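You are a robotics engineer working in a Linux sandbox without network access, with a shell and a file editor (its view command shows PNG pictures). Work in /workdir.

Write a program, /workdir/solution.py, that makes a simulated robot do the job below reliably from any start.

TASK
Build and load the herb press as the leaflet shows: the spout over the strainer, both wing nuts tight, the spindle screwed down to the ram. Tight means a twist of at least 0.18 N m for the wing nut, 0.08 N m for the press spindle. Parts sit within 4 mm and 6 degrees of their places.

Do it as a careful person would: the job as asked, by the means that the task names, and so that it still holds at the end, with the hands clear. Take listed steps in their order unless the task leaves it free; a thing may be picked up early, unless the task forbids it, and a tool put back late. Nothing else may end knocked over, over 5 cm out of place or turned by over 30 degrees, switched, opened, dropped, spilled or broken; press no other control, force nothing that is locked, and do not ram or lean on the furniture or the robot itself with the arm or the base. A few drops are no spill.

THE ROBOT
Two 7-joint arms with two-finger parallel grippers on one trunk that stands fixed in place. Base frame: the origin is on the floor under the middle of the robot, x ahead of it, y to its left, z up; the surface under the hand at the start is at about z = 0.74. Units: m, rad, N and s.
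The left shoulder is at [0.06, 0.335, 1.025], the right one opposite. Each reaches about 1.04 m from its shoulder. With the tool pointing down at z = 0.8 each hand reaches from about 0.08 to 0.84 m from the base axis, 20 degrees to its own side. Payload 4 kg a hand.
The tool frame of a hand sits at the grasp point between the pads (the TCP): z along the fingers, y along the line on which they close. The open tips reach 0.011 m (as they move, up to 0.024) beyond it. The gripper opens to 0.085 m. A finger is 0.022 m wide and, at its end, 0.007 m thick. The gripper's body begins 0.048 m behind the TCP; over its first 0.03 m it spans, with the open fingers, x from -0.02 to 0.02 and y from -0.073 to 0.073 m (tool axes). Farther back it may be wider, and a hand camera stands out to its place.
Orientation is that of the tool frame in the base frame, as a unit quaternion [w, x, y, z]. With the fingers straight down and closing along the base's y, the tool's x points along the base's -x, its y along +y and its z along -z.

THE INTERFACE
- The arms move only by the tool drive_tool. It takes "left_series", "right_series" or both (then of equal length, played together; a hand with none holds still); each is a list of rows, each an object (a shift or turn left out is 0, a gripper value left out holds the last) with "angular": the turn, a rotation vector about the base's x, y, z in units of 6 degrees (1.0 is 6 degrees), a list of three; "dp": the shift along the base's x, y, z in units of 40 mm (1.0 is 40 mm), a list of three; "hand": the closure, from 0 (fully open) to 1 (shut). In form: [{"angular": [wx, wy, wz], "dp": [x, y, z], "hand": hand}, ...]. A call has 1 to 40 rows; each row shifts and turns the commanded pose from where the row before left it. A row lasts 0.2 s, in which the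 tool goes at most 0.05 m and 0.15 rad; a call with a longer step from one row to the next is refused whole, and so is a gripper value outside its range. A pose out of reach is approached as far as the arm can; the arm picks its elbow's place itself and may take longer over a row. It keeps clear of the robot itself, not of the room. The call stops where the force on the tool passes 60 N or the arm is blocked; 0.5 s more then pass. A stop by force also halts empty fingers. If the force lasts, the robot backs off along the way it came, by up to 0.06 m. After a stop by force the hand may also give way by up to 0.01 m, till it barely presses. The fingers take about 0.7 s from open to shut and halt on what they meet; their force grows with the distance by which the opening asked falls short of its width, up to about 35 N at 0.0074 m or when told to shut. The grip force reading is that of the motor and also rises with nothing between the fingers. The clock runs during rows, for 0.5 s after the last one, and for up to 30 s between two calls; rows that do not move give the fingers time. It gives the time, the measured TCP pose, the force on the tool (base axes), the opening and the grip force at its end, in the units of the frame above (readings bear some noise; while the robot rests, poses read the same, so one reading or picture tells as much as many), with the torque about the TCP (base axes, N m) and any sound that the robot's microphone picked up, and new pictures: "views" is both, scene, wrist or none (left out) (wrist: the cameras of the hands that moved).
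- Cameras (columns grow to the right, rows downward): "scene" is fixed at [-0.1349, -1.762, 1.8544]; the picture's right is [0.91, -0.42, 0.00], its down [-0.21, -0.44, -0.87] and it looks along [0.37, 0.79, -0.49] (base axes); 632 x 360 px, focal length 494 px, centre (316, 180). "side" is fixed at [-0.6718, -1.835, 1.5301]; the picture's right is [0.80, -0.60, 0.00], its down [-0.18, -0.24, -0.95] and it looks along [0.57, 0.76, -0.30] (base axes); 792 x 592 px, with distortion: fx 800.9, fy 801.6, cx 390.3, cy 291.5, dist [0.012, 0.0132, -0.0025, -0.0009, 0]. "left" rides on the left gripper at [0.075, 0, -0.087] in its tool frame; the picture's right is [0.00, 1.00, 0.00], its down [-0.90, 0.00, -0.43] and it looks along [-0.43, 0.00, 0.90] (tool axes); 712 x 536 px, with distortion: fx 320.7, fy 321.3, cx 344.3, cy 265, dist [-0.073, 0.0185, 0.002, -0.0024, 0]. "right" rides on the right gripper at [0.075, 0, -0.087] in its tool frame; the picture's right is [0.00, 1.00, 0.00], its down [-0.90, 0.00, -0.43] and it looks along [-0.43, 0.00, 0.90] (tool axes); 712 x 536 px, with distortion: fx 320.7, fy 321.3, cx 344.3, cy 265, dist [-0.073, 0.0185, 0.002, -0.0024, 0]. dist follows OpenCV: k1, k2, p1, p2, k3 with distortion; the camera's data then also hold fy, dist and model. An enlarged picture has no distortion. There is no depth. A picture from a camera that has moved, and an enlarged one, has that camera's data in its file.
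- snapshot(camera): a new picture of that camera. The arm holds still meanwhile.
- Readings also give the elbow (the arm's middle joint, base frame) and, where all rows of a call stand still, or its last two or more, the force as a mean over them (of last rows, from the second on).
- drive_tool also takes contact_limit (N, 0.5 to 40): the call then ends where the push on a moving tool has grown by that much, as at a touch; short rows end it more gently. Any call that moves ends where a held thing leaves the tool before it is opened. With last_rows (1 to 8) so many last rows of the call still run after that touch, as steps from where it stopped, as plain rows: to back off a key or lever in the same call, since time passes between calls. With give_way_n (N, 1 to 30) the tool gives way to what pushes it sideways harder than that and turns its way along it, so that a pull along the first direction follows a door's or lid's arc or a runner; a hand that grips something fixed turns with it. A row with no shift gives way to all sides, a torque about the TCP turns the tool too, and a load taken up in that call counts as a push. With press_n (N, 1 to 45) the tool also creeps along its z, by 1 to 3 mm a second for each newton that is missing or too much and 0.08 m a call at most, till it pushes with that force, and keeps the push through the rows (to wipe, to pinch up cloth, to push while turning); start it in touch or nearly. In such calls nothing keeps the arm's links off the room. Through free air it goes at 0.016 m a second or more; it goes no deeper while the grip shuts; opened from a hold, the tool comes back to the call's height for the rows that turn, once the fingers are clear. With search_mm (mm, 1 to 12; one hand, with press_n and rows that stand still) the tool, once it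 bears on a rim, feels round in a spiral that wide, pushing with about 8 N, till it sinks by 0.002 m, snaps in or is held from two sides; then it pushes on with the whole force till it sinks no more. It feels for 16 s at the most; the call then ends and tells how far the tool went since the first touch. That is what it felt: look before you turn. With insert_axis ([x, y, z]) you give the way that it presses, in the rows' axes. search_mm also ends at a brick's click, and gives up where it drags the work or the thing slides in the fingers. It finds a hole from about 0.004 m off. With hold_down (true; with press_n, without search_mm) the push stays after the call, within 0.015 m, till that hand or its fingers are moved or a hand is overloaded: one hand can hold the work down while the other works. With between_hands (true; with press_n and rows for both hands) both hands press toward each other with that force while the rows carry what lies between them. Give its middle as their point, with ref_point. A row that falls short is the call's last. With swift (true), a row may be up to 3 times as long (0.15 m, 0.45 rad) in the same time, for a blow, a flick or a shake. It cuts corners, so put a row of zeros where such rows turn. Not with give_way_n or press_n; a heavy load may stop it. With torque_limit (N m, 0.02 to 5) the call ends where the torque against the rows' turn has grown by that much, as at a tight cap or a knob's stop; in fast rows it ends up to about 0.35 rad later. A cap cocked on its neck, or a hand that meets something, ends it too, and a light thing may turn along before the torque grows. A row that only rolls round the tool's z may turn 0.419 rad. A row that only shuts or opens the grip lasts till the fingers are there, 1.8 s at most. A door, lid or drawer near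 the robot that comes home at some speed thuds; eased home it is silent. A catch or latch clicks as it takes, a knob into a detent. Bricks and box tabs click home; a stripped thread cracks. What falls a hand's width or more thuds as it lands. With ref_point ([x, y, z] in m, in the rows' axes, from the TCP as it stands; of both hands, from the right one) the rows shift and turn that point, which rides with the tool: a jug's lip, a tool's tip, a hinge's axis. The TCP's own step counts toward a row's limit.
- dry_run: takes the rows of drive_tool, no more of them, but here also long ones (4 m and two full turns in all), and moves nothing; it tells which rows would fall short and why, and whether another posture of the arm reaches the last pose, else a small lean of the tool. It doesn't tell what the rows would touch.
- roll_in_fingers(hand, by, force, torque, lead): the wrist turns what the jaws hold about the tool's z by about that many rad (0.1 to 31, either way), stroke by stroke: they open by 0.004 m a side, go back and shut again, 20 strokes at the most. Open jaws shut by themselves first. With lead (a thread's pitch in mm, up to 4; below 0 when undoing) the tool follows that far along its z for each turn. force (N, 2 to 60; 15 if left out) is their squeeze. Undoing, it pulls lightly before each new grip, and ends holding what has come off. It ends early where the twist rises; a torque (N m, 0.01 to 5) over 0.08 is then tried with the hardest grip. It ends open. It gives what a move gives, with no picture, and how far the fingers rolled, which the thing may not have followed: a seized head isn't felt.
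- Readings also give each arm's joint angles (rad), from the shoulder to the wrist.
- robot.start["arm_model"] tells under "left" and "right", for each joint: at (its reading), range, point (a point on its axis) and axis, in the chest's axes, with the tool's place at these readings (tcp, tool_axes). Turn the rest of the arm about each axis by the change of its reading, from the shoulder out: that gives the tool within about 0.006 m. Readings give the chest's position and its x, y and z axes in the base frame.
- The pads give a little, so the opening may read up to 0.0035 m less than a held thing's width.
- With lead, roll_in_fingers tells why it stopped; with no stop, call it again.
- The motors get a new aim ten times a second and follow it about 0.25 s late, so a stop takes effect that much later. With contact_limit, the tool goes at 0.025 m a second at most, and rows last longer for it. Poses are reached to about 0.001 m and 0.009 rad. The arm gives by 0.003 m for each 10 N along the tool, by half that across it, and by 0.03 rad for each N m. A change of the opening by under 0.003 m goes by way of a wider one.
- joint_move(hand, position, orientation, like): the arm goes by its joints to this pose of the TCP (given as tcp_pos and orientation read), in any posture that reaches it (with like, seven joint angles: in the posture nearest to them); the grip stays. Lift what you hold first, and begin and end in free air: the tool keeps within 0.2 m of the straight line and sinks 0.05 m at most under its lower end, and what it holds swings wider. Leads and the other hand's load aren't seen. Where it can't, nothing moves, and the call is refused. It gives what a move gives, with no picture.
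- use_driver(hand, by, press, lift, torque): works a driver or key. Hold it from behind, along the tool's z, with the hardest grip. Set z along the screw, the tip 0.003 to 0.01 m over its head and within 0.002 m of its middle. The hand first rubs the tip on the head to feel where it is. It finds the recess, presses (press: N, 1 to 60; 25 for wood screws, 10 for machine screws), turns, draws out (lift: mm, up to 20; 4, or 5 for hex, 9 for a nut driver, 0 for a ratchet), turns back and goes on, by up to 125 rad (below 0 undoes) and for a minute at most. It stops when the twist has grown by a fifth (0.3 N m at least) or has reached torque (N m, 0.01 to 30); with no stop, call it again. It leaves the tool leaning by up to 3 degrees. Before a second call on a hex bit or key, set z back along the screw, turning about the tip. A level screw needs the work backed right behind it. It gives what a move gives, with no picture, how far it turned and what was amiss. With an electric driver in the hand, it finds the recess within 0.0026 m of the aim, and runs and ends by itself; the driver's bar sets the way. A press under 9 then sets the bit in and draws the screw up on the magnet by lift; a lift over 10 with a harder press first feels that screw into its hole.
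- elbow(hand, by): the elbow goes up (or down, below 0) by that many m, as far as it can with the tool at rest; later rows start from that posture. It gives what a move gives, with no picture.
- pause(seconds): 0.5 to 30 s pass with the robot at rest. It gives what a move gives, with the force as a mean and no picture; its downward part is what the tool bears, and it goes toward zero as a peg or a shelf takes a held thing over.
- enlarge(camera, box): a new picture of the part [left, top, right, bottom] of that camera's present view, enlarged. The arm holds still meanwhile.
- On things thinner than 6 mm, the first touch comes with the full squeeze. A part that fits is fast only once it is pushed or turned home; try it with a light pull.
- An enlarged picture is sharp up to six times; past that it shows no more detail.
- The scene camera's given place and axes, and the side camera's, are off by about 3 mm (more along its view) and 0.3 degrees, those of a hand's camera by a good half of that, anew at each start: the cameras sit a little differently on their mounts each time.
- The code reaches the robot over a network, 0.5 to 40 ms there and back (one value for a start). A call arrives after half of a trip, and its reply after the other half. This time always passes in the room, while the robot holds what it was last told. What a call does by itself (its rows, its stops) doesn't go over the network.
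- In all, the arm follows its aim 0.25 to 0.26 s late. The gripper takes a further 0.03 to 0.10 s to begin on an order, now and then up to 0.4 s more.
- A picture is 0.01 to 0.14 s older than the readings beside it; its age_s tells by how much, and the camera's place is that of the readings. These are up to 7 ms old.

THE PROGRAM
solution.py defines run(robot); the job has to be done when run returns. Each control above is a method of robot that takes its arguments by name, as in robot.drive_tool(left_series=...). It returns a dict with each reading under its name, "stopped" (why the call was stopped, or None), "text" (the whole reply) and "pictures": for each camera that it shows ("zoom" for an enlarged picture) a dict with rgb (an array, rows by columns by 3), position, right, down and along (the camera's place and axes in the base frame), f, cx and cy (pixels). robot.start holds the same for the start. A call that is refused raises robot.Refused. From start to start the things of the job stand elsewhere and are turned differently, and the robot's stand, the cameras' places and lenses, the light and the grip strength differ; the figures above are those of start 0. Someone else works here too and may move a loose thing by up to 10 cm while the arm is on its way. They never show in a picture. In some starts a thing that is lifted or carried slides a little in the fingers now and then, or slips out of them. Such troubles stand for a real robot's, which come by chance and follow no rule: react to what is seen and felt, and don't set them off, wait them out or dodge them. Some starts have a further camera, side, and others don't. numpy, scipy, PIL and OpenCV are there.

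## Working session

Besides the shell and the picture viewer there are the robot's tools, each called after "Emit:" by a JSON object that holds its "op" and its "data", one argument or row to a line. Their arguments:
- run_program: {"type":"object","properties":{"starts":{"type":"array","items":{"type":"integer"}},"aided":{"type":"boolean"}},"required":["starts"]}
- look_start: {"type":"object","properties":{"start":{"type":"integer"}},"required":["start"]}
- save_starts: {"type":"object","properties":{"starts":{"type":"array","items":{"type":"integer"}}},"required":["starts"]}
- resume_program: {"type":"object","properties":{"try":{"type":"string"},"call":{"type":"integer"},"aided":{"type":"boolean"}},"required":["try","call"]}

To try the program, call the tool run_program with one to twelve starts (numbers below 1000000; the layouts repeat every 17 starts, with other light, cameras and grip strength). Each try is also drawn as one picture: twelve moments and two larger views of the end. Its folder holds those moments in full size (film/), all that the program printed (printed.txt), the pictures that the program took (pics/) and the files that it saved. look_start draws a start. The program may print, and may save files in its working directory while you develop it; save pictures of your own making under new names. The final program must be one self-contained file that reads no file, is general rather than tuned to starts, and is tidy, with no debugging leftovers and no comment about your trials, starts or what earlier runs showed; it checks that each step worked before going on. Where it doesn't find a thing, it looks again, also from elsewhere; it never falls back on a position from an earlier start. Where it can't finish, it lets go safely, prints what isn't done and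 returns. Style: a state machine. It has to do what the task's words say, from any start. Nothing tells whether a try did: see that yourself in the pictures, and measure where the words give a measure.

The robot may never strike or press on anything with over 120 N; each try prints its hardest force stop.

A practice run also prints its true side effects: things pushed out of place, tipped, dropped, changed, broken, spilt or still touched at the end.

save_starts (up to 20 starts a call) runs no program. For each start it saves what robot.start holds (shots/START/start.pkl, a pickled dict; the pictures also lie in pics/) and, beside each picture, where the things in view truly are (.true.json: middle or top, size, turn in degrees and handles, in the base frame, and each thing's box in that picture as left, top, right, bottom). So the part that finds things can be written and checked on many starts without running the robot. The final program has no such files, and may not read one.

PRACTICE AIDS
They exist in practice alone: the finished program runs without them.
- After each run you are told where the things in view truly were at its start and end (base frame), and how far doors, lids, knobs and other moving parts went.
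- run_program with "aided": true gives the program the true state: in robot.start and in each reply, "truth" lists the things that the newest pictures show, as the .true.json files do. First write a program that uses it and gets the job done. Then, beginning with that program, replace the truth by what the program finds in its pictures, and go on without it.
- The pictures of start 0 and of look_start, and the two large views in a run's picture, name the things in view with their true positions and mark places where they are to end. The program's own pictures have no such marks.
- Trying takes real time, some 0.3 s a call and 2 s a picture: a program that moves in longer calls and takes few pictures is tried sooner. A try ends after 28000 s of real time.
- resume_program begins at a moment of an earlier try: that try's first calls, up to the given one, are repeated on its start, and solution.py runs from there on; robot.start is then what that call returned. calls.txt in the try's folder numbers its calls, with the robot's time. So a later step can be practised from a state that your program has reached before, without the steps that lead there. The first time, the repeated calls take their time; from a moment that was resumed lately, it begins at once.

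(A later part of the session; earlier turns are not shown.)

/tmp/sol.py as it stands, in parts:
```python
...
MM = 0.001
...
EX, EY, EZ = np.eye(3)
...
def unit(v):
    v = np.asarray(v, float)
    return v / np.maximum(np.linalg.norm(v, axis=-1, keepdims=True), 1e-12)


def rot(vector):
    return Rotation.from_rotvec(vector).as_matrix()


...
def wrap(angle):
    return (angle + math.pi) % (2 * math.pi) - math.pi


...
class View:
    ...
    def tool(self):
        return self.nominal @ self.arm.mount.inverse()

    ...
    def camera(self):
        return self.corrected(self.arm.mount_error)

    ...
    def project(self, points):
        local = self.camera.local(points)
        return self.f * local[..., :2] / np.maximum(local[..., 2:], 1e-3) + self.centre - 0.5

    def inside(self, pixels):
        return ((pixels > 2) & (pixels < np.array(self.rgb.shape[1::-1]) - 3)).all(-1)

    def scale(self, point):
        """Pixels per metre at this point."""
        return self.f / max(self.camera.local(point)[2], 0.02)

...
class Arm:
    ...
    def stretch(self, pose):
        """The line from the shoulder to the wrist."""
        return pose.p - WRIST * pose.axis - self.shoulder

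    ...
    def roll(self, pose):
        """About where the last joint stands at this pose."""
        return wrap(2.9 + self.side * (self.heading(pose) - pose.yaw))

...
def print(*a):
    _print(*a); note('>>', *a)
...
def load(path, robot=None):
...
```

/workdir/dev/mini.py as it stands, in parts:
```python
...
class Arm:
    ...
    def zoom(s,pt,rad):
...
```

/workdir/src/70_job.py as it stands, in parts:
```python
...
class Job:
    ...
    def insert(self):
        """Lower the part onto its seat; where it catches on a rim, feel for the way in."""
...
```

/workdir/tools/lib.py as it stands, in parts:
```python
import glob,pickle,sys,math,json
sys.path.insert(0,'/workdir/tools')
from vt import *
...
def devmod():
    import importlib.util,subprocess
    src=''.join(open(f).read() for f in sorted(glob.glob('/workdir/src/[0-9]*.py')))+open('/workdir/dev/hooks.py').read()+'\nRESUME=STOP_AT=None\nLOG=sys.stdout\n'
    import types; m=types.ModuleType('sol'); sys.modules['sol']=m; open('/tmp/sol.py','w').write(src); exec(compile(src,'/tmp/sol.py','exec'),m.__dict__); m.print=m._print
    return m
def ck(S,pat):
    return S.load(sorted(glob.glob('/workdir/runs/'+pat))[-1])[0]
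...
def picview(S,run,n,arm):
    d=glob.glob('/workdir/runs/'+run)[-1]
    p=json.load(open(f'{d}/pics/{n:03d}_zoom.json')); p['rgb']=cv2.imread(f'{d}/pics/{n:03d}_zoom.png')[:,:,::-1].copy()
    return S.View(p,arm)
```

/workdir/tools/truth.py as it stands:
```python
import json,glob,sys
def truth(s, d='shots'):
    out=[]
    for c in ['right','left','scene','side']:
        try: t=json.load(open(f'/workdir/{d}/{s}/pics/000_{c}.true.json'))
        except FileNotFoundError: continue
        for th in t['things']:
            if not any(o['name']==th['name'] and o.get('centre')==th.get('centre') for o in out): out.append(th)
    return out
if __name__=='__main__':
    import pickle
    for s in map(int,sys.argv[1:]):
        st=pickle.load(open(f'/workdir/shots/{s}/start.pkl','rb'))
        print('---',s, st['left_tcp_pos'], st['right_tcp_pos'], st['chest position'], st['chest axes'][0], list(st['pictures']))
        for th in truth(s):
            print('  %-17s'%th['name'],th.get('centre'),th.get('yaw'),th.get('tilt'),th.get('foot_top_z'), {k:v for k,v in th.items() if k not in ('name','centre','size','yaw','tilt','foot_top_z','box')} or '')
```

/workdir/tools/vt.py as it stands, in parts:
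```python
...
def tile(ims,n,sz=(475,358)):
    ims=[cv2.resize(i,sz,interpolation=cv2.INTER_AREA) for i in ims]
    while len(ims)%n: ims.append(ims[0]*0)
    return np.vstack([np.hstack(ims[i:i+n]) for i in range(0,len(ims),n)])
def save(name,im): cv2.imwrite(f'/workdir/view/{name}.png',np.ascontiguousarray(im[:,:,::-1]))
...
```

View /workdir/view/sheet.png

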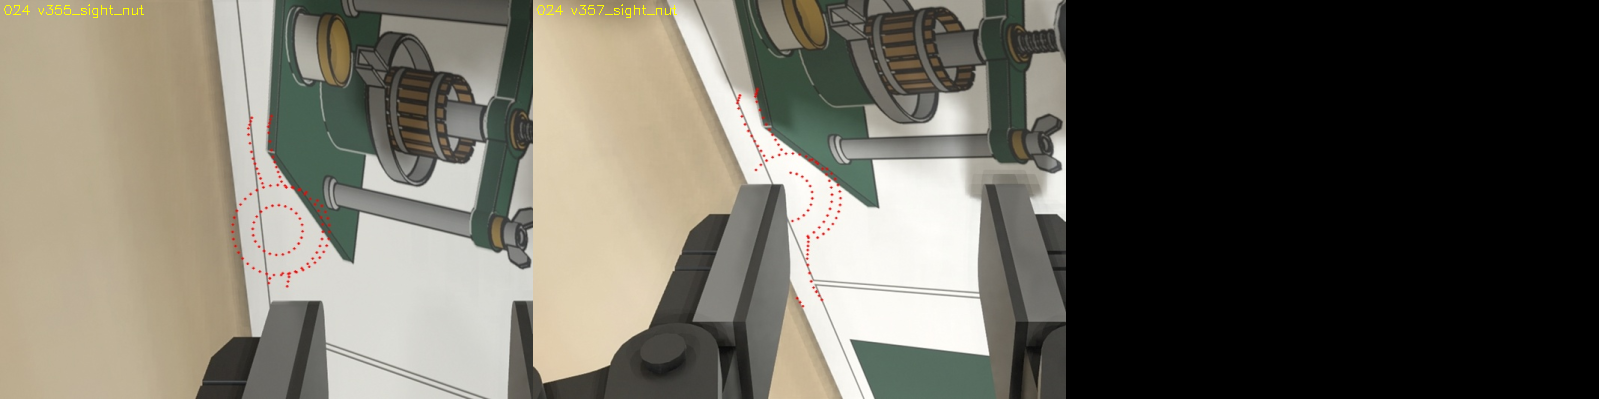

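```bash
cd /workdir && cat > /tmp/v.py <<'EOF'
import sys; sys.path.insert(0,'/workdir/tools')
from lib import *
S=devmod(); from sol import *
job=ck(S,'024_start24/c337_RECOVER.pkl'); arm=job.arms[1]
import os
fs=sorted(glob.glob('/workdir/runs/024_start24/pics/*zoom.json')); print(len(fs))
ims=[]
for f in fs[-26:]:
    v=picview(S,'024_start24',int(os.path.basename(f)[:3]),arm); pt=np.array([.524,-.188,.75])
    c=v.project(pt)
    if not v.inside(c) or np.linalg.norm(v.camera.p-pt)>.5: continue
    h=.06*v.scale(pt); M=np.array([[200/h,0,200-c[0]*200/h],[0,200/h,150-c[1]*200/h]])
    im=cv2.warpAffine(v.rgb,M,(400,300),flags=cv2.INTER_CUBIC); cv2.putText(im,os.path.basename(f)[:3],(5,20),0,.6,(255,0,0),2); ims.append(im)
save('sheet',tile(ims[:8],4,(400,300)))
d=S.load(sorted(glob.glob('/workdir/runs/024_start24/v35*nut.pkl'))[0]); print([t for t in d['truth'] if 'nut' in t['name']])
EOF
python /tmp/v.py; grep -n '' runs/024_start24/log.txt | sed -n '/did not close on the collar/,$p' | head -1; grep -B8 'did not close on the collar' runs/024_start24/log.txt | cut -c1-170
```

```text
126
[{'name': 'wing nut', 'centre': [0.65, -0.093, 0.928], 'size': [0.047, 0.018, 0.021], 'yaw': 162.0, 'tilt': 0, 'foot_top_z': [0.918, 0.939]}, {'name': 'wing nut', 'centre': [0.524, -0.188, 0.75], 'size': [0.047, 0.018, 0.021], 'yaw': -29.0, 'tilt': 85, 'foot_top_z': [0.732, 0.768]}]
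417:>> grasp: the fingers did not close on the collar as expected
      . 197 391 r 7  [0.4368 -0.3972 0.7850] yaw -180 gap 37.8 F [-1.00 0.90 -0.10] M [-0.01 -0.05 0.01] q [-0.28 0.84 -0.24 1.63 0.24 1.12 -0.07]
sight collar 0.512 [-0.70 -0.39 -0.78]
   resting [-0.29 -0.01 -0.39] 0.121   0.541 0.574
   at [0.4316 -0.3986 0.7400] yaw 0.0 tilt 0 views 4 0.464
      true [-0.61 -0.44 -0.40] yaw 99 tilt 0 foot 0.74 
      . 199 393 r 5 {'contact_limit': 4} [0.4373 -0.3967 0.7708] yaw 180 gap 37.8 F [0.10 -0.50 -0.30] M [0.03 0.02 0.03] q [-0.28 0.87 -0.25 1.63 0.26 1.10 -0.09]
      . 200 394 r 1 {'contact_limit': 3} [0.4373 -0.3969 0.7711] yaw 180 gap 37.8 F [0.40 0.20 0.50] M [-0.01 0.00 0.02] q [-0.28 0.87 -0.25 1.63 0.26 1.10 -0.09]
      . 201 395 r 1  [0.4388 -0.3972 0.7736] yaw 180 gap 13.7 F [1.20 -0.90 4.70] M [0.03 0.01 -0.01] q [-0.28 0.87 -0.25 1.63 0.26 1.10 -0.09]
>> grasp: the fingers did not close on the collar as expected
```

View /workdir/view/sheet.png

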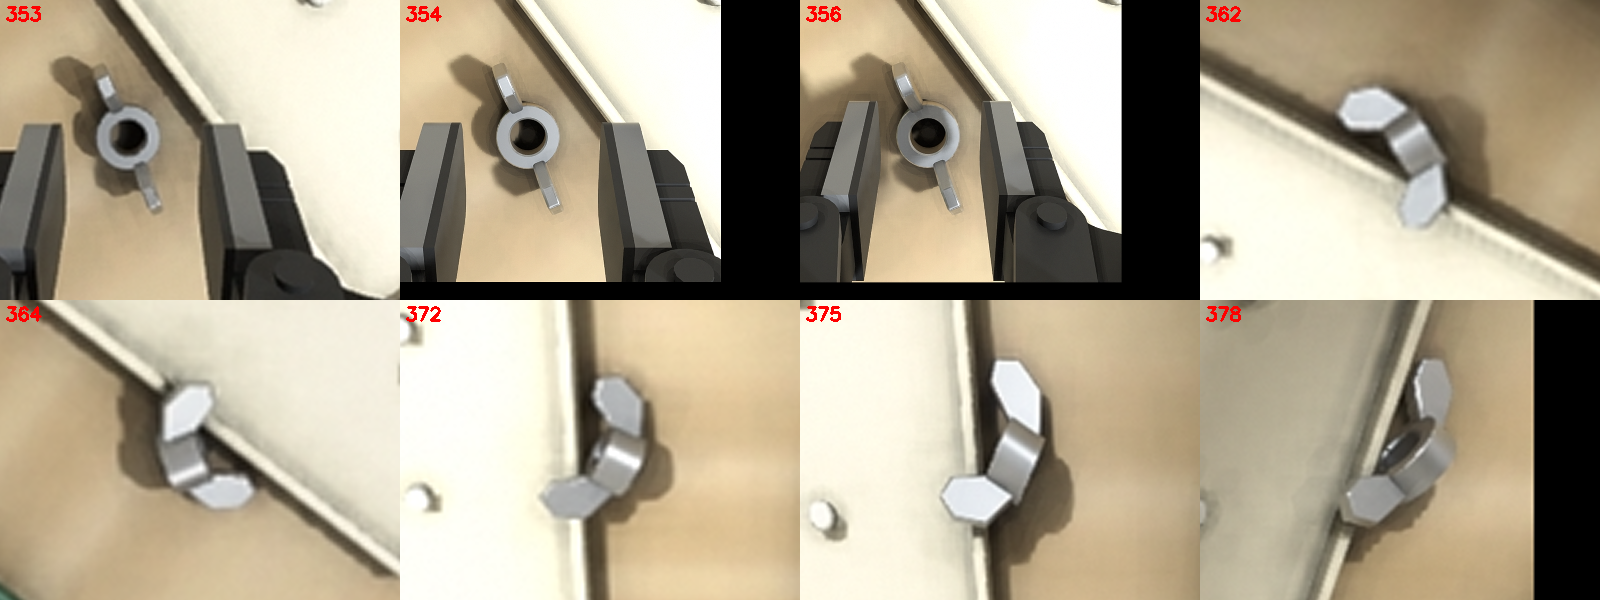

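```bash
cd /workdir && cat > dev/t28.py <<'EOF'
import sys; sys.path.insert(0,'/workdir/tools')
from lib import *
S=devmod(); MM=1e-3; from sol import *
import os
cv2.imread=lambda *a:np.zeros((2,2,3),np.uint8)
D=[]
for f in sorted(glob.glob('/workdir/runs/02[14]*/c*_*.pkl'))[::3]:
    job,_=S.load(f)
    for a in job.arms: D.append((a,np.array(a.reply[a.hand+'_elbow'])))
print(len(D))
def forearm(a,pose,sw):
    line=a.stretch(pose); d=np.linalg.norm(line)
    drop=math.acos(np.clip((d*d+.3143**2-.4208**2)/(2*d*.3143),-1,1))
    return rot(-unit(line)*a.side*sw)@rot(unit(np.cross(EZ,line))*drop)@unit(line)
sws=[]
for a,e in D:
    line=unit(a.stretch(a.tool)); u=unit(EZ-line*line[2]); w=np.cross(u,line)*a.side; v=e-a.shoulder
    sws.append(math.atan2(v@w,v@u))
print('swivel',np.percentile(sws,[2,10,50,90,98]).round(2))
for sw in (0,.2,.3,.4,.5):
    er=[];eb=[]
    for a,e in D:
        f=forearm(a,a.tool,sw); x,y,z=f@a.tool.R
        er.append(wrap(a.side*math.atan2(-y,x)-a.joints[6])); eb.append(math.acos(z)-a.joints[5])
    print(sw,np.percentile(er,[1,10,50,90,99]).round(2),np.percentile(eb,[1,10,50,90,99]).round(2))
print('old',np.percentile([wrap(a.roll(a.tool)-a.joints[6]) for a,e in D],[1,10,50,90,99]).round(2))
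EOF
python dev/t28.py
```

```text
442
swivel [-0.24  0.25  0.51  0.87  1.08]
0 [-0.23  0.17  0.33  0.55  0.91] [-0.32 -0.19 -0.07 -0.02  0.  ]
0.2 [-0.39  0.02  0.19  0.38  0.57] [-0.29 -0.18 -0.06 -0.01  0.02]
0.3 [-0.47 -0.06  0.14  0.31  0.46] [-0.27 -0.17 -0.05  0.    0.06]
0.4 [-0.55 -0.14  0.06  0.23  0.37] [-0.25 -0.14 -0.03  0.03  0.11]
0.5 [-0.63 -0.2  -0.01  0.17  0.29] [-0.23 -0.12  0.    0.05  0.18]
old [-0.47 -0.07  0.09  0.29  0.5 ]
```

```bash
cd /workdir && wc -l src/*.py && cat src/10_geom.py src/20_shapes.py
```

```text
   97 src/10_geom.py
  196 src/20_shapes.py
  188 src/30_parts.py
  207 src/40_view.py
  225 src/45_search.py
  186 src/50_arm.py
  217 src/60_plan.py
  540 src/70_job.py
 1856 total
import math
from contextlib import suppress
from dataclasses import dataclass, field
from enum import Enum, auto
from functools import cached_property, lru_cache
from itertools import islice, product

import cv2
import numpy as np
from scipy.spatial.transform import Rotation

MM = 0.001
DEG = math.pi / 180
EX, EY, EZ = np.eye(3)
DOWN = np.diag([-1.0, 1.0, -1.0])
TABLE = 0.74


# ---------------------------------------------------------------- geometry

def unit(v):
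    v = np.asarray(v, float)
    return v / np.maximum(np.linalg.norm(v, axis=-1, keepdims=True), 1e-12)


def rot(vector):
    return Rotation.from_rotvec(vector).as_matrix()


def rotvec(matrix):
    return Rotation.from_matrix(matrix).as_rotvec()


def wrap(angle):
    return (angle + math.pi) % (2 * math.pi) - math.pi


def angle_between(a, b):
    return math.acos(np.clip(unit(a) @ unit(b), -1, 1))


def swing(a, b):
    """The shortest rotation that takes direction a to direction b."""
    axis = np.cross(a, b)
    if np.linalg.norm(axis) < 1e-9:
        axis = np.cross(a, EX if abs(a[0]) < 0.9 else EY)
    return rot(unit(axis) * angle_between(a, b))


class Pose:
    """A place p and a rotation matrix R."""

    def __init__(self, p=(0, 0, 0), R=None):
        self.p = np.array(p, float)
        self.R = np.eye(3) if R is None else np.array(R, float)

    def __matmul__(self, other):
        return Pose(self.p + self.R @ other.p, self.R @ other.R)

    def __call__(self, points):
        return np.asarray(points) @ self.R.T + self.p

    def local(self, points):
        return (np.asarray(points) - self.p) @ self.R

    def inverse(self):
        return Pose(-self.p @ self.R, self.R.T)

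    def shifted(self, shift):
        return Pose(self.p + shift, self.R)

    def turned(self, vector, about=None):
        about = self.p if about is None else about
        turn = rot(vector)
        return Pose(about + turn @ (self.p - about), turn @ self.R)

    @property
    def axis(self):
        return self.R[:, 2]

    @property
    def yaw(self):
        """The heading of the y axis, counted from the base's y."""
        return math.atan2(-self.R[0, 1], self.R[1, 1])


def flat(p, yaw=0.0):
    return Pose(p, rot(EZ * yaw))


def upright(pose):
    return Pose(pose.p, swing(pose.axis, EZ) @ pose.R)


def mean_pose(poses):
    turns = Rotation.from_matrix([pose.R for pose in poses])
    return Pose(np.mean([pose.p for pose in poses], axis=0), turns.mean().as_matrix())


# ---------------------------------------------------------------- shapes

class Shape:
    """Solids, sharp edges and coloured patches of a thing. They are given in mm and kept in m."""

    def __init__(self, step=2.0):
        self.step = step
        self.tubes, self.boxes, self.sides, self.shoulders = [], [], [], []
        self.edge_points, self.edge_tangents = np.zeros((0, 3)), np.zeros((0, 3))
        self.patches = {}

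    def tube(self, outer, inner, z0, z1, x=0, y=0):
        self.tubes.append(np.array([outer, inner, z0, z1, x, y]) * MM)
        return self

    def box(self, x0, x1, y0, y1, z0, z1):
        self.boxes.append(np.array([[x0, y0, z0], [x1, y1, z1]]) * MM)
        return self

    def edges(self, points, tangents):
        self.edge_points = np.vstack([self.edge_points, points * MM])
        self.edge_tangents = np.vstack([self.edge_tangents, unit(tangents)])
        return self

    def around(self, r, start=0, end=360):
        count = max(6, int(max(24, 2 * math.pi * r / self.step) * (end - start) / 360))
        a = (start + (np.arange(count) + 0.5) / count * (end - start)) * DEG
        return np.c_[np.cos(a), np.sin(a), 0 * a]

    def along(self, p, q):
        p, q = np.array(p, float), np.array(q, float)
        count = max(3, int(np.linalg.norm(q - p) / self.step))
        return p + (np.arange(count)[:, None] + 0.5) / count * (q - p)

    def circle(self, r, z, x=0, y=0, start=0, end=360):
        u = self.around(r, start, end)
        return self.edges(r * u + [x, y, z], np.cross(EZ, u))

    def wave(self, r, z, depth, lobes):
        """A circle whose radius swells and shrinks."""
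        u = self.around(r)
        a = lobes * np.arctan2(u[:, 1:2], u[:, :1])
        return self.edges((r + depth * np.cos(a)) * u + z * EZ, r * np.cross(EZ, u) - lobes * depth * np.sin(a) * u)

    def line(self, *corners):
        for p, q in zip(corners, corners[1:]):
            points = self.along(p, q)
            self.edges(points, np.tile(np.subtract(q, p), (len(points), 1)))
        return self

    def side(self, r, z0, z1, x=0, y=0):
        """A cylinder's wall, whose outline depends on where it is seen from."""
        self.sides.append((r * MM, self.along([x, y, z0], [x, y, z1]) * MM))
        return self

    def shoulder(self, r, z, rounding):
        """A rounded upper rim, which shows an edge on its far side only."""
        outward = self.around(r)
        self.shoulders.append((outward, ((r - rounding) * outward + (z - rounding) * EZ) * MM, rounding * MM))
        return self

    def patch(self, colour, points):
        self.patches[colour] = np.vstack([self.patches.get(colour, points[:0]), points * MM])
        return self

    def ring(self, colour, r, z, x=0, y=0):
        return self.patch(colour, r * self.around(r / 2) + [x, y, z])

    def stripe(self, colour, p, q):
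        return self.patch(colour, self.along(p, q)[::2])

    def border(self, colour, x, y, z):
        corners = [(-x, -y, z), (x, -y, z), (x, y, z), (-x, y, z), (-x, -y, z)]
        return self.patch(colour, np.vstack([self.along(p, q)[::4] for p, q in zip(corners, corners[1:])]))

    def distance(self, points, stretch=1, filled=False):
        """Signed distance of points, in the shape's own frame, from its solids.

        Heights count stretch times. With filled, all that lies under a solid counts as solid too.
        """
        x, y, z = np.moveaxis(points, -1, 0)
        best = np.full(x.shape, np.inf)
        for outer, inner, z0, z1, cx, cy in self.tubes:
            r = np.hypot(x - cx, y - cy)
            a = np.maximum(r - outer, inner - r) if inner else r - outer
            b = stretch * np.maximum(z0 - filled - z, z - z1)
            best = np.minimum(best, np.where((a > 0) & (b > 0), np.hypot(a, b), np.maximum(a, b)))
        for low, high in self.boxes:
            a, b = np.maximum(low[0] - x, x - high[0]), np.maximum(low[1] - y, y - high[1])
            c = stretch * np.maximum(low[2] - filled - z, z - high[2])
            outside = np.sqrt(np.maximum(a, 0) ** 2 + np.maximum(b, 0) ** 2 + np.maximum(c, 0) ** 2)
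            best = np.minimum(best, np.where(outside > 0, outside, np.maximum(a, np.maximum(b, c))))
        return best

    def blocks(self, points, eye, grow):
        """Which of the lines from the points to the eye pass through the solids, made wider by grow."""
        ways = (eye - points + 1e-9)[:, None]
        starts = points[:, None] + 1 * MM * unit(ways)
        hit = np.zeros(len(points), bool)
        if self.boxes:
            low, high = np.moveaxis(self.boxes, 1, 0) + np.outer([-1, 1], [grow, grow, -0.5 * MM])[:, None]
            a, b = (low - starts) / ways, (high - starts) / ways
            hit |= (np.maximum(np.minimum(a, b).max(2), 0) < np.minimum(np.maximum(a, b).min(2), 0.9)).any(1)
        if self.tubes:
            outer, inner, z0, z1, x, y = np.transpose(self.tubes)
            a, b = ((z - starts[..., 2]) / ways[..., 2] for z in (z0 + 0.5 * MM, z1 - 0.5 * MM))
            first, last = np.maximum(np.minimum(a, b), 0), np.minimum(np.maximum(a, b), 0.9)
            x, y, u, v = starts[..., 0] - x, starts[..., 1] - y, ways[..., 0], ways[..., 1]
            nearest = np.clip(-(x * u + y * v) / (u * u + v * v), first, last)
            r_first, r_near, r_last = (np.hypot(x + t * u, y + t * v) for t in (first, nearest, last))
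            hit |= ((first < last) & (r_near < outer + grow) & (np.maximum(r_first, r_last) > inner - grow)).any(1)
        return hit

    def outline(self, eye):
        """Points and tangents of all the edges, as seen from a point in the shape's frame."""
        points, tangents = [self.edge_points], [self.edge_tangents]
        for r, middles in self.sides:
            to_eye = (eye - middles[0]) * [1, 1, 0]
            cos = r / max(np.linalg.norm(to_eye), 1e-9)
            if cos < 0.6:
                u = unit(to_eye)
                for sign in (1, -1):
                    points.append(middles + r * (cos * u + sign * math.sqrt(1 - cos ** 2) * np.cross(EZ, u)))
                    tangents.append(np.tile(EZ, (len(middles), 1)))
        for outward, middles, rounding in self.shoulders:
            normals = unit(np.cross(np.cross(EZ, outward), eye - middles))
            points.append((middles + rounding * normals)[normals[:, 2] > 0.1])
            tangents.append(np.cross(EZ, outward)[normals[:, 2] > 0.1])
        return np.vstack(points), np.vstack(tangents)

    @cached_property
    def bounds(self):
        corners = [[[x - r, y - r, z0], [x + r, y + r, z1]] for r, _, z0, z1, x, y in self.tubes]
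        corners = np.vstack(corners + self.boxes)
        return np.array([corners.min(0), corners.max(0)])

    @cached_property
    def middle(self):
        return self.bounds.mean(0)

    @cached_property
    def radius(self):
        return np.linalg.norm(self.bounds[1] - self.middle)

    @lru_cache(64)
    def skin(self, step):
        """Points all over the solids' surfaces."""
        def span(a, b):
            return np.linspace(a, b, max(2, math.ceil((b - a) / step) + 1))
        points = []
        for outer, inner, z0, z1, x, y in self.tubes:
            for r in span(inner, outer):
                a = span(0, 2 * math.pi * max(r, 2 * step))[:-1] / max(r, 2 * step)
                for z in span(z0, z1) if r == outer else (z0, z1):
                    points.append(np.c_[x + r * np.cos(a), y + r * np.sin(a), z + 0 * a])
        for low, high in self.boxes:
            grid = np.stack(np.meshgrid(*map(span, low, high)), -1).reshape(-1, 3)
            points.append(grid[((grid == low) | (grid == high)).any(1)])
        return np.vstack(points)


def fingertip(gap):
    """How far the fingertips reach beyond the TCP at this opening: the fingers swing on links."""
    return math.sqrt(0.05715 ** 2 - (gap / 2 - 0.0058) ** 2) - 0.0328


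@lru_cache(64)
def gripper_shape(gap):
    tip, half = fingertip(gap) / MM, gap / 2 / MM
    s = Shape().box(-20, 20, -28, 28, -100, -46).tube(40, 0, -300, -97)
    s.box(-54, -27, -19, 19, -121, -77).box(62, 100, -16, 16, -118, -80).box(30, 82, -46, 46, -162, -138)
    for sign in (1, -1):
        for x, y0, y1, z0, z1 in (
                (11, half, half + 7, tip - 38, tip),
                (11, half + 7, half + 13.5, tip - 38, tip - 5.5),
                (16, half + 1, half + 22, tip - 52, tip - 35),
                (12, half + 18, half + 33, tip - 58, tip - 42),
                (19, half / 2 + 2, half / 2 + 24, tip - 70, tip - 50),
                (8, 40, 63 + half * 0.28, -95, tip - 58 - (42.5 - half) * 0.25)):
            s.box(-x, x, *sorted((sign * y0, sign * y1)), z0, z1)
    return s


def finger_outline(gap):
    """The fingers' edges as the hand's camera sees them."""
    tip, half = fingertip(gap) / MM, gap / 2 / MM
    s = Shape(1)
    for sign in (1, -1):
        inner, outer = sign * half, sign * (half + 7)
        s.line((-10.5, inner, tip - 5), (-10.5, inner, tip - 15)).line((-6, inner, tip), (6, inner, tip))
        s.line((10.3, inner + sign, tip - 1.7), (10.3, outer - sign, tip - 1.7))
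        s.line((11, outer, tip - 4), (11, outer, tip - 9))
        s.line((11, inner + 2 * sign, tip - 5), (11, inner + 2 * sign, tip - 25))
    return s
```

```bash
cd /workdir && cat src/30_parts.py src/40_view.py
```

```text
RING, PEDESTAL, POSTS = (0, -55), (0, 28.1), ((-80, 28.1), (80, 28.1))


def frame_shape():
    s = Shape(3).box(-110, 110, -90, 90, 0, 11.5).tube(28, 24, 11, 16.3, *RING).tube(28, 25.5, 16, 18, *RING)
    s.tube(36, 0, 11, 61, *PEDESTAL).tube(34, 0, 60, 63, *PEDESTAL)
    x, y = 109.7, 89.7
    for z in (0.7, 11):
        s.line((-x, -y, z), (x, -y, z), (x, y, z), (-x, y, z), (-x, -y, z))
    s.circle(28, 18.1, *RING).circle(24, 16.4, *RING).circle(36, 61.6, *PEDESTAL).side(36, 14, 59, *PEDESTAL)
    for x, y in POSTS:
        s.tube(13, 0, 11, 17, x, y).tube(8.9, 0, 17, 152.5, x, y).tube(4.7, 0, 152, 185.5, x, y)
        s.circle(13.05, 17.7, x, y).circle(8.95, 152.6, x, y).circle(4.25, 185.7, x, y)
        s.side(8.95, 20, 150, x, y).side(4.9, 157, 184, x, y)
        s.ring("steel", 11, 17, x, y)
    return s.ring("green", 28, 63, *PEDESTAL).border("green", 102, 82, 12).border("not green", 119, 99, 12)


def tray_shape(colour):
    s = Shape(6).box(-120, 120, -150, 150, 0, 5)
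    for sign in (1, -1):
        s.box(*sorted((sign * 116, sign * 120)), -150, 150, 0, 12)
        s.box(-120, 120, *sorted((sign * 146, sign * 150)), 0, 12)
    for x, y in ((120, 150), (116, 146)):
        s.line((-x, -y, 12), (x, -y, 12), (x, y, 12), (-x, y, 12), (-x, -y, 12))
    return s.border(colour, 107, 137, 5).border("not " + colour, 129, 159, 5)


def fitted_tray_shape():
    s = tray_shape("cream").tube(13, 0, 5, 40, 15, 95).circle(13, 40, 15, 95).circle(8, 40, 15, 95)
    for y in (-45, 45):
        s.box(60, 104, y - 4, y + 4, 5, 17)
        s.line((60, y - 4, 17), (104, y - 4, 17)).line((60, y + 4, 17), (104, y + 4, 17))
    for x in (-70, 5):
        s.tube(4, 0, 5, 13, x, -55).tube(4, 0, 5, 13, x, -110)
    return s


def leaflet_shape():
    s = Shape(6)
    for step in range(1, 16):
        s.box(-210, 210, step * 12, 190, 0, step * 16.7)
    s.line((-210, 130, 183), (-210, 0, 2), (210, 0, 2), (210, 130, 183))
    s.stripe("paper", (-200, 4, 6), (200, 4, 6)).stripe("wood", (-200, -9, 0), (200, -9, 0))
    for sign in (1, -1):
        s.stripe("paper", (sign * 203, 5, 9), (sign * 203, 50, 72))
        s.stripe("not paper", (sign * 220, 5, 0), (sign * 220, 30, 0))
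    return s


def cup_shape():
    s = Shape().tube(23, 20.8, 0, 30).tube(23, 0, 0, 3)
    s.circle(23, 30).circle(20.8, 30).circle(22.9, 0.7).side(23, 2, 29)
    return s.ring("white", 21.9, 30).ring("grey", 12, 30).ring("not white", 30, 30)


def strainer_shape():
    s = Shape().tube(25, 22.5, 7.5, 18).tube(19, 0, 0, 2.4).tube(20, 17, 2, 7.5)
    s.circle(25, 18).circle(22.5, 18).circle(25, 7.8).circle(15.5, 2.4).side(25, 8, 17)
    return s.ring("brass", 23.7, 18).ring("brass", 22.3, 13).ring("grey", 5, 3).ring("not brass", 32, 18)


def pan_shape():
    s = Shape(3).tube(52, 49.2, 5, 24).tube(52, 0, 5, 9).tube(39, 36, 0, 5).tube(3.7, 0, 9, 18)
    s.circle(52, 23.9, start=-80, end=260).circle(49.2, 23.9, start=-82, end=262).side(52, 6, 23)
    s.box(-8.3, 8.3, -78, -50, 6, 9)
    for sign in (1, -1):
        s.box(*sorted((sign * 5.7, sign * 8.3)), -78, -50, 9, 23.6).stripe("grey", (sign * 7, -55, 24), (sign * 7, -77, 24))
        s.line((sign * 8.35, -53, 23.6), (sign * 8.35, -78, 23.6)).line((sign * 5.65, -50, 23.6), (sign * 5.65, -78, 23.6))
    s.stripe("grey", (0, -57, 16), (0, -77, 16))
    return s.ring("steel", 40, 12).ring("not steel", 60, 24)


def disc_shape():
    s = Shape().tube(25.2, 4.5, 0, 11.2)
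    s.circle(25.25, 11.3).circle(25.2, 0.7).circle(4.5, 10.3).side(25.2, 1, 10)
    return s.ring("black", 21.5, 11.3).ring("black", 12, 11.3).ring("not black", 32, 11.3)


def bag_shape():
    s = Shape().tube(23.3, 0, 5, 20).tube(20, 0, 0, 25)
    s.circle(24.4, 12.5).shoulder(23.8, 24.9, 7)
    return s.ring("yellow", 18, 25).ring("yellow", 7, 25).ring("not yellow", 31, 20)


def basket_shape():
    s = Shape().tube(29, 26.5, 0, 54.5)
    s.circle(28.8, 54.5).circle(26.5, 54.5).circle(28.5, 0).side(29.2, 2, 54)
    return s.ring("brown", 27.6, 54.5).ring("brown", 27.6, 30).ring("not brown", 36, 54.5)


def ram_shape():
    s = Shape().tube(25.5, 0, 0, 7).tube(11.8, 0, 7, 41.5)
    s.circle(25.4, 7.2).circle(11.6, 41.3).circle(25.5, 1.2).side(12, 10, 40)
    return s.ring("steel", 22, 7.5).ring("grey", 6, 42).ring("not steel", 32, 7.5)


def beam_shape():
    s = Shape().box(-70, -14, -10.7, 10.7, 0, 15.7).box(14, 70, -10.7, 10.7, 0, 15.7)
    s.tube(18.8, 7.5, 0, 15.7).tube(13, 7.5, 15, 19.8).circle(12.9, 19.8).circle(7.5, 17.8).ring("brass", 11, 20)
    for sign in (1, -1):
        s.tube(14.4, 5.7, 0, 15.7, sign * 80).circle(5.7, 15.7, sign * 80).side(14.4, 1, 15, sign * 80)
        for z in (0.3, 15.5):
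            s.circle(14.4, z, sign * 80, start=90 - sign * 90 - 125, end=90 - sign * 90 + 125)
            s.circle(18.8, z, start=sign * 90 - 50, end=sign * 90 + 50)
            s.line((-69, sign * 10.8, z), (-17, sign * 10.8, z)).line((17, sign * 10.8, z), (69, sign * 10.8, z))
        s.stripe("green", (sign * 20, 0, 16), (sign * 72, 0, 16)).ring("green", 10, 16, sign * 80)
        s.stripe("not green", (-90, sign * 28, 16), (90, sign * 28, 16))
    return s


def collar_shape():
    s = Shape(1.5).tube(11.4, 5.5, 0, 8.8)
    s.circle(11.38, 8.8).circle(11.5, 0.2).circle(6.55, 9.1).circle(5.58, 8).circle(5.55, 1).side(11.48, 1, 8)
    return s.ring("brass", 8.5, 8.5).ring("not brass", 17, 8.5)


def nut_shape():
    s = Shape(1.5).tube(9.5, 5.2, 0, 10).circle(9.5, 9.7).circle(5.25, 9.7).circle(9.5, 0.6).ring("steel", 7.3, 10)
    for sign in (1, -1):
        s.box(*sorted((sign * 9, sign * 15)), -2, 2, 2, 13).box(*sorted((sign * 14, sign * 23)), -2, 2, 10, 19)
        for y in (-2, 2):
            s.line((sign * 9.5, y, 11), (sign * 15, y, 19), (sign * 20, y, 21), (sign * 23.5, y, 16))
        s.stripe("grey", (sign * 10, 0, 11), (sign * 22, 0, 17))
        s.stripe("not steel", (-16, sign * 15, 10), (16, sign * 15, 10))
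        s.stripe("not steel", (sign * 30, -8, 10), (sign * 30, 8, 10))
    return s


def spindle_shape():
    s = Shape(1.5).tube(6.6, 0, 0, 63).tube(24.8, 0, 63, 75).tube(20, 0, 75, 77)
    s.wave(25.25, 75.1, 0.6, 12).wave(25.25, 63.1, 0.6, 12).circle(6.5, 0.8).side(6.85, 2, 58)
    return s.ring("black", 21, 77).ring("black", 10, 78).ring("not black", 33, 77)


@dataclass(eq=False)
class Kind:
    """A kind of thing.

    least: the poorest match that still counts as seeing it. fold: how often it repeats in a turn about its axis
    (0: it is round). heights: how far above the table it may rest, in mm. slack: how far it may be off that, in mm
    and degrees.
    """
    name: str
    shape: Shape
    least: float
    fold: int = 0
    heights: tuple = (2.5,)
    slack: tuple = (3, 2)
    count: int = 1


FRAME = Kind("press frame", frame_shape(), 0.17, 1, (0,), (0, 0))
TEAL_TRAY = Kind("teal tray", tray_shape("teal"), 0.25, 2, (0,), (0, 0))
CREAM_TRAY = Kind("cream tray", fitted_tray_shape(), 0.25, 1, (0,), (0, 0))
LEAFLET = Kind("leaflet", leaflet_shape(), 0.25, 1, (0,), (0, 0))
CUP = Kind("oil cup", cup_shape(), 0.33)
STRAINER = Kind("strainer", strainer_shape(), 0.25, slack=(3, 5))
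PAN = Kind("drip pan", pan_shape(), 0.3, 1)
DISC = Kind("drain disc", disc_shape(), 0.3)
BAG = Kind("herb bag", bag_shape(), 0.2, slack=(3, 0))
BASKET = Kind("stave basket", basket_shape(), 0.17)
RAM = Kind("ram", ram_shape(), 0.22)
BEAM = Kind("beam", beam_shape(), 0.28, 2, (2.5, 13), (5, 8))
COLLAR = Kind("collar", collar_shape(), 0.25, count=2)
NUT = Kind("wing nut", nut_shape(), 0.17, 2, slack=(3, 8), count=2)
SPINDLE = Kind("spindle", spindle_shape(), 0.28, 12)
SUPPORTS = (FRAME, TEAL_TRAY, CREAM_TRAY)
FIXTURES = SUPPORTS + (LEAFLET,)
PARTS = (CUP, STRAINER, PAN, DISC, BAG, BASKET, RAM, BEAM, COLLAR, NUT, SPINDLE)

# Mean and spread of log(red / green), log(blue / green) and log(green), counted from the table's wood.
COLOURS = {
    "wood": ((0, 0, -0.1), (0.03, 0.035, 0.4)),
    "cream": ((-0.09, 0.12, 0.15), (0.025, 0.03, 0.35)),
    "teal": ((-0.68, 0.26, -0.35), (0.12, 0.04, 0.35)),
    "green": ((-0.47, 0.05, -0.5), (0.08, 0.04, 0.3)),
    "black": ((-0.13, 0.25, -0.95), (0.04, 0.05, 0.22)),
    "steel": ((-0.11, 0.215, -0.2), (0.035, 0.035, 0.25)),
    "grey": ((-0.11, 0.215, -0.3), (0.045, 0.04, 0.5)),
    "white": ((-0.12, 0.21, 0.2), (0.04, 0.035, 0.28)),
    "paper": ((-0.11, 0.2, 0.25), (0.035, 0.05, 0.35)),
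    "brass": ((0.08, -0.46, -0.45), (0.06, 0.13, 0.3)),
    "yellow": ((0.04, -0.36, -0.08), (0.03, 0.05, 0.22)),
    "brown": ((0.12, -0.11, -0.5), (0.045, 0.07, 0.35)),
}


# ---------------------------------------------------------------- pictures

def hue_and_level(tones):
    return np.stack([tones[..., 0] - tones[..., 1], tones[..., 2] - tones[..., 1], tones[..., 1]], -1)


def wood_tone(views):
    """The table's colour as one camera renders it."""
    grid = np.stack(np.meshgrid(np.arange(0.4, 0.8, 0.01), np.arange(-0.5, 0.5, 0.01), [TABLE]), -1).reshape(-1, 3)
    pixels = [(view, view.project(grid)) for view in views]
    tones = hue_and_level(np.vstack([v.lookup(v.tone(1), px)[v.inside(px)] for v, px in pixels]))
    middle = np.array([0.17, -0.3, 5])
    for radius in (0.15, 0.1, 0.06, 0.04, 0.04):
        off = np.linalg.norm(tones[:, :2] - middle[:2], axis=1)
        middle = np.median(tones[off <= max(radius, np.percentile(off, 5))], axis=0)
    return middle


class View:
    """An enlarged picture from a hand's camera."""

    def __init__(self, picture, arm):
        self.arm, self.gap = arm, round(arm.gap, 4)
        self.rgb = picture["rgb"]
        self.f, self.centre = picture["f"], np.array([picture["cx"], picture["cy"]])
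        axes = np.array([picture["right"], picture["down"], picture["along"]]).T
        self.nominal = Pose(picture["position"], Rotation.from_matrix(axes).as_matrix())

    @property
    def tool(self):
        return self.nominal @ self.arm.mount.inverse()

    @property
    def camera(self):
        return self.corrected(self.arm.mount_error)

    @lru_cache(64)
    def corrected(self, error):
        return self.nominal @ error

    def project(self, points):
        local = self.camera.local(points)
        return self.f * local[..., :2] / np.maximum(local[..., 2:], 1e-3) + self.centre - 0.5

    def inside(self, pixels):
        return ((pixels > 2) & (pixels < np.array(self.rgb.shape[1::-1]) - 3)).all(-1)

    def scale(self, point):
        """Pixels per metre at this point."""
        return self.f / max(self.camera.local(point)[2], 0.02)

    def sees(self, points, shape, pose, others):
        """Which points of a shape are in the picture and not behind itself, the hand or other things."""
        shown = self.inside(self.project(points))
        eye = self.camera.p
        solids = [(shape, pose, -0.5 * MM), (gripper_shape(self.gap), self.tool, 1 * MM)]
        for other, place in others:
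            way, off = eye - pose(shape.middle), place(other.middle) - pose(shape.middle)
            if np.linalg.norm(off - way * np.clip(off @ way / (way @ way), 0, 1)) < shape.radius + other.radius:
                solids.append((other, place, 0.8 * MM))
        for solid, place, grow in solids:
            shown[shown] = ~solid.blocks(place.local(points[shown]), place.local(eye), grow)
        return shown

    def edges(self, shape, pose, others, most=700):
        """The visible edge points of a shape, and the direction across each in which it is measured."""
        points, tangents = (thin(a, most) for a in shape.outline(pose.local(self.camera.p)))
        points, tangents = pose(points), tangents @ pose.R.T
        across = np.cross(unit(points - self.camera.p), tangents)
        keep = (np.linalg.norm(across, axis=1) > 0.3) & self.sees(points, shape, pose, others)
        return points[keep], unit(across[keep])

    @staticmethod
    def lookup(image, pixels):
        pixels = pixels.astype(np.float32)
        rows = pixels.reshape(-1, pixels.shape[-2], 2)
        parts = [cv2.remap(image, rows[i:i + 30000], None, cv2.INTER_LINEAR, borderMode=cv2.BORDER_REPLICATE)
                 for i in range(0, len(rows), 30000)]
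        return np.concatenate(parts).reshape(pixels.shape[:-1] + image.shape[2:])

    @staticmethod
    def blur_step(sigma):
        return 2 ** (round(2 * math.log2(max(sigma, 0.7))) / 2)

    @lru_cache(48)
    def tone(self, sigma):
        """The logarithm of the picture, blurred."""
        return cv2.GaussianBlur(np.log(self.rgb.astype(np.float32) + 12), (0, 0), sigma)

    @lru_cache(24)
    def grain(self, sigma):
        """The way that edges run at each pixel, as the cosine and sine of twice their angle; weak ones count less."""
        fine = self.blur_step(sigma / 2)
        gx, gy = (cv2.Sobel(self.tone(fine), cv2.CV_32F, dx, 1 - dx) * (2.5 * fine / 8) for dx in (1, 0))
        xx, yy, xy = (cv2.transform(g, np.ones((1, 3))) for g in (gx * gx, gy * gy, gx * gy))
        energy = xx + yy + 0.15 ** 2
        return cv2.GaussianBlur(cv2.merge([(xx - yy) / energy, 2 * xy / energy]), (0, 0), sigma)

    def likeness(self, colour, tones):
        """How much these tones look like the colour, from 0 to 1."""
        if colour.startswith("not "):
            return 1 - self.likeness(colour[4:], tones)
        mean, spread = COLOURS[colour]
        off = (hue_and_level(tones) - (self.arm.wood + mean).astype(np.float32)) / np.float32(spread)
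        return 1 / (1 + (np.einsum("...i,...i", off, off) / 4.5) ** 2)

    @lru_cache(32)
    def colour_image(self, colour):
        return self.likeness(colour, self.tone(1))

    @cached_property
    def unblocked(self):
        """The pixels that the hand's own fingers leave free."""
        mask = np.ones(self.rgb.shape[:2], np.float32)
        for box in gripper_shape(self.gap).boxes:
            corners = self.tool(np.stack(np.meshgrid(*box.T), -1).reshape(-1, 3))
            if self.camera.local(corners)[:, 2].min() > 0.02:
                hull = cv2.convexHull(self.project(corners).astype(np.int32))
                cv2.fillConvexPoly(mask, hull, 0)
        return mask

    def onto_plane(self, image, corner, cell, size):
        """An image of this view laid out on a level grid."""
        camera = self.camera
        lens = np.array([[self.f, 0, self.centre[0] - 0.5], [0, self.f, self.centre[1] - 0.5], [0, 0, 1]])
        mapping = lens @ camera.R.T @ np.array([EY * cell, EX * cell, corner - camera.p]).T
        return cv2.warpPerspective(image, mapping, size[::-1], flags=cv2.INTER_LINEAR | cv2.WARP_INVERSE_MAP)

    def find_edges(self, points, across, reach):
        """The offset of the best edge within reach of each point, and that edge's contrast."""
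        scale = self.scale(points.mean(0))
        sigma = self.blur_step(reach * scale / 8)
        reach = max(reach, 2.5 / scale)
        offsets = np.linspace(-1.2, 1.2, 33) * reach
        step = offsets[1] - offsets[0]
        profile = self.lookup(self.tone(sigma), self.project(points[:, None] + offsets[:, None] * across[:, None]))
        slope = np.linalg.norm(profile[:, 2:] - profile[:, :-2], axis=2) / (2 * step * scale) * 2.5 * sigma
        middle = slope[:, 1:-1]
        peaks = (middle >= slope[:, :-2]) & (middle > slope[:, 2:])
        merit = np.where(peaks, middle * np.exp(-(offsets[2:-2] / reach) ** 2), 0)
        rows, best = np.arange(len(points)), merit.argmax(1)
        a, b, c = (slope[rows, best + i] for i in range(3))
        shift = np.clip(0.5 * (c - a) / np.maximum(2 * b - a - c, 1e-6), -0.5, 0.5)
        return offsets[2:-2][best] + shift * step, np.where(merit[rows, best] > 0, b, 0)

    def equations(self, points, across, reach):
        """Points, directions, offsets and weights that tie edge points to this picture."""
        if len(points) < 8:
            return points[:0], across[:0], np.zeros(0), np.zeros(0)
        offsets, contrast = self.find_edges(points, across, reach)
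        noise = math.hypot(0.25 * MM, 0.7 / self.scale(points.mean(0)))
        spread = max(0.35 * reach, 0.7 * noise)
        weights = contrast ** 2 / (contrast ** 2 + 0.12 ** 2) / (1 + (offsets / spread) ** 2) ** 2
        return points, across, offsets, weights / (noise ** 2 * math.sqrt(len(points)))

    def finger_edges(self):
        outline = finger_outline(self.gap)
        points = self.tool(outline.edge_points)
        across = unit(np.cross(points - self.camera.p, outline.edge_tangents @ self.tool.R.T))
        shown = self.inside(self.project(points))
        return points[shown], across[shown]


def freedom(shifts, turns, axes=np.eye(3)):
    """How far a pose may be off, in mm along and degrees about three axes, as a matrix of shifts and turns."""
    return np.diag(np.r_[np.multiply(shifts, MM), np.multiply(turns, DEG)] + 1e-5) @ np.kron(np.eye(2), axes.T)


def refine(shape, pose, views, others, spread, reaches=(2, 1.3, 0.8, 0.6, 0.5, 0.5), prior=None):
    """Fit a shape's pose to the edges in the views; it may be off the prior by the spread, which is a freedom."""
    prior = prior or pose
    stiffness = np.linalg.inv(spread.T @ spread)
    for reach in reaches:
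        drift = np.r_[prior.p - pose.p, rotvec(prior.R @ pose.R.T)]
        normal, pull = stiffness.copy(), stiffness @ drift
        for view in views:
            points, across, offsets, weights = view.equations(*view.edges(shape, pose, others), reach * MM)
            rows = np.c_[across, np.cross(points - pose.p, across)]
            normal += rows.T @ (rows * weights[:, None])
            pull += rows.T @ (offsets * weights)
        step = np.linalg.solve(normal, pull)
        pose = pose.turned(step[3:]).shifted(step[:3])
    return pose


def calibrate(arm, shape, pose, views, others):
    """Find how an arm's camera sits on its mount, from its fingers and one thing; gives that thing's pose."""
    spread = np.array([0.1, 0.1, 0.5 * MM, 0.05 * DEG, 0.05 * DEG, 1] + [1.5 * MM] * 3 + [0.2 * DEG] * 3)
    prior = pose
    for reach in (4, 3, 2, 1.5, 1, 0.8, 0.6, 0.6):
        error = arm.mount_error
        drift = np.r_[prior.p - pose.p, rotvec(prior.R @ pose.R.T), -error.p, -rotvec(error.R)]
        normal, pull = np.diag(spread ** -2), drift * spread ** -2
        for view in views:
            camera = view.camera
            for edges, moves in ((view.edges(shape, pose, others), 1), (view.finger_edges(), 0)):
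                points, across, offsets, weights = view.equations(*edges, reach * MM)
                rows = np.c_[moves * across, moves * np.cross(points - pose.p, across),
                             -across @ camera.R, -np.cross(points - camera.p, across) @ camera.R]
                normal += rows.T @ (rows * weights[:, None])
                pull += rows.T @ (offsets * weights)
        step = np.linalg.solve(normal, pull)
        pose = pose.turned(step[3:6]).shifted(step[:3])
        arm.mount_error = error @ Pose(step[6:9], rot(step[9:]))
    return pose
```

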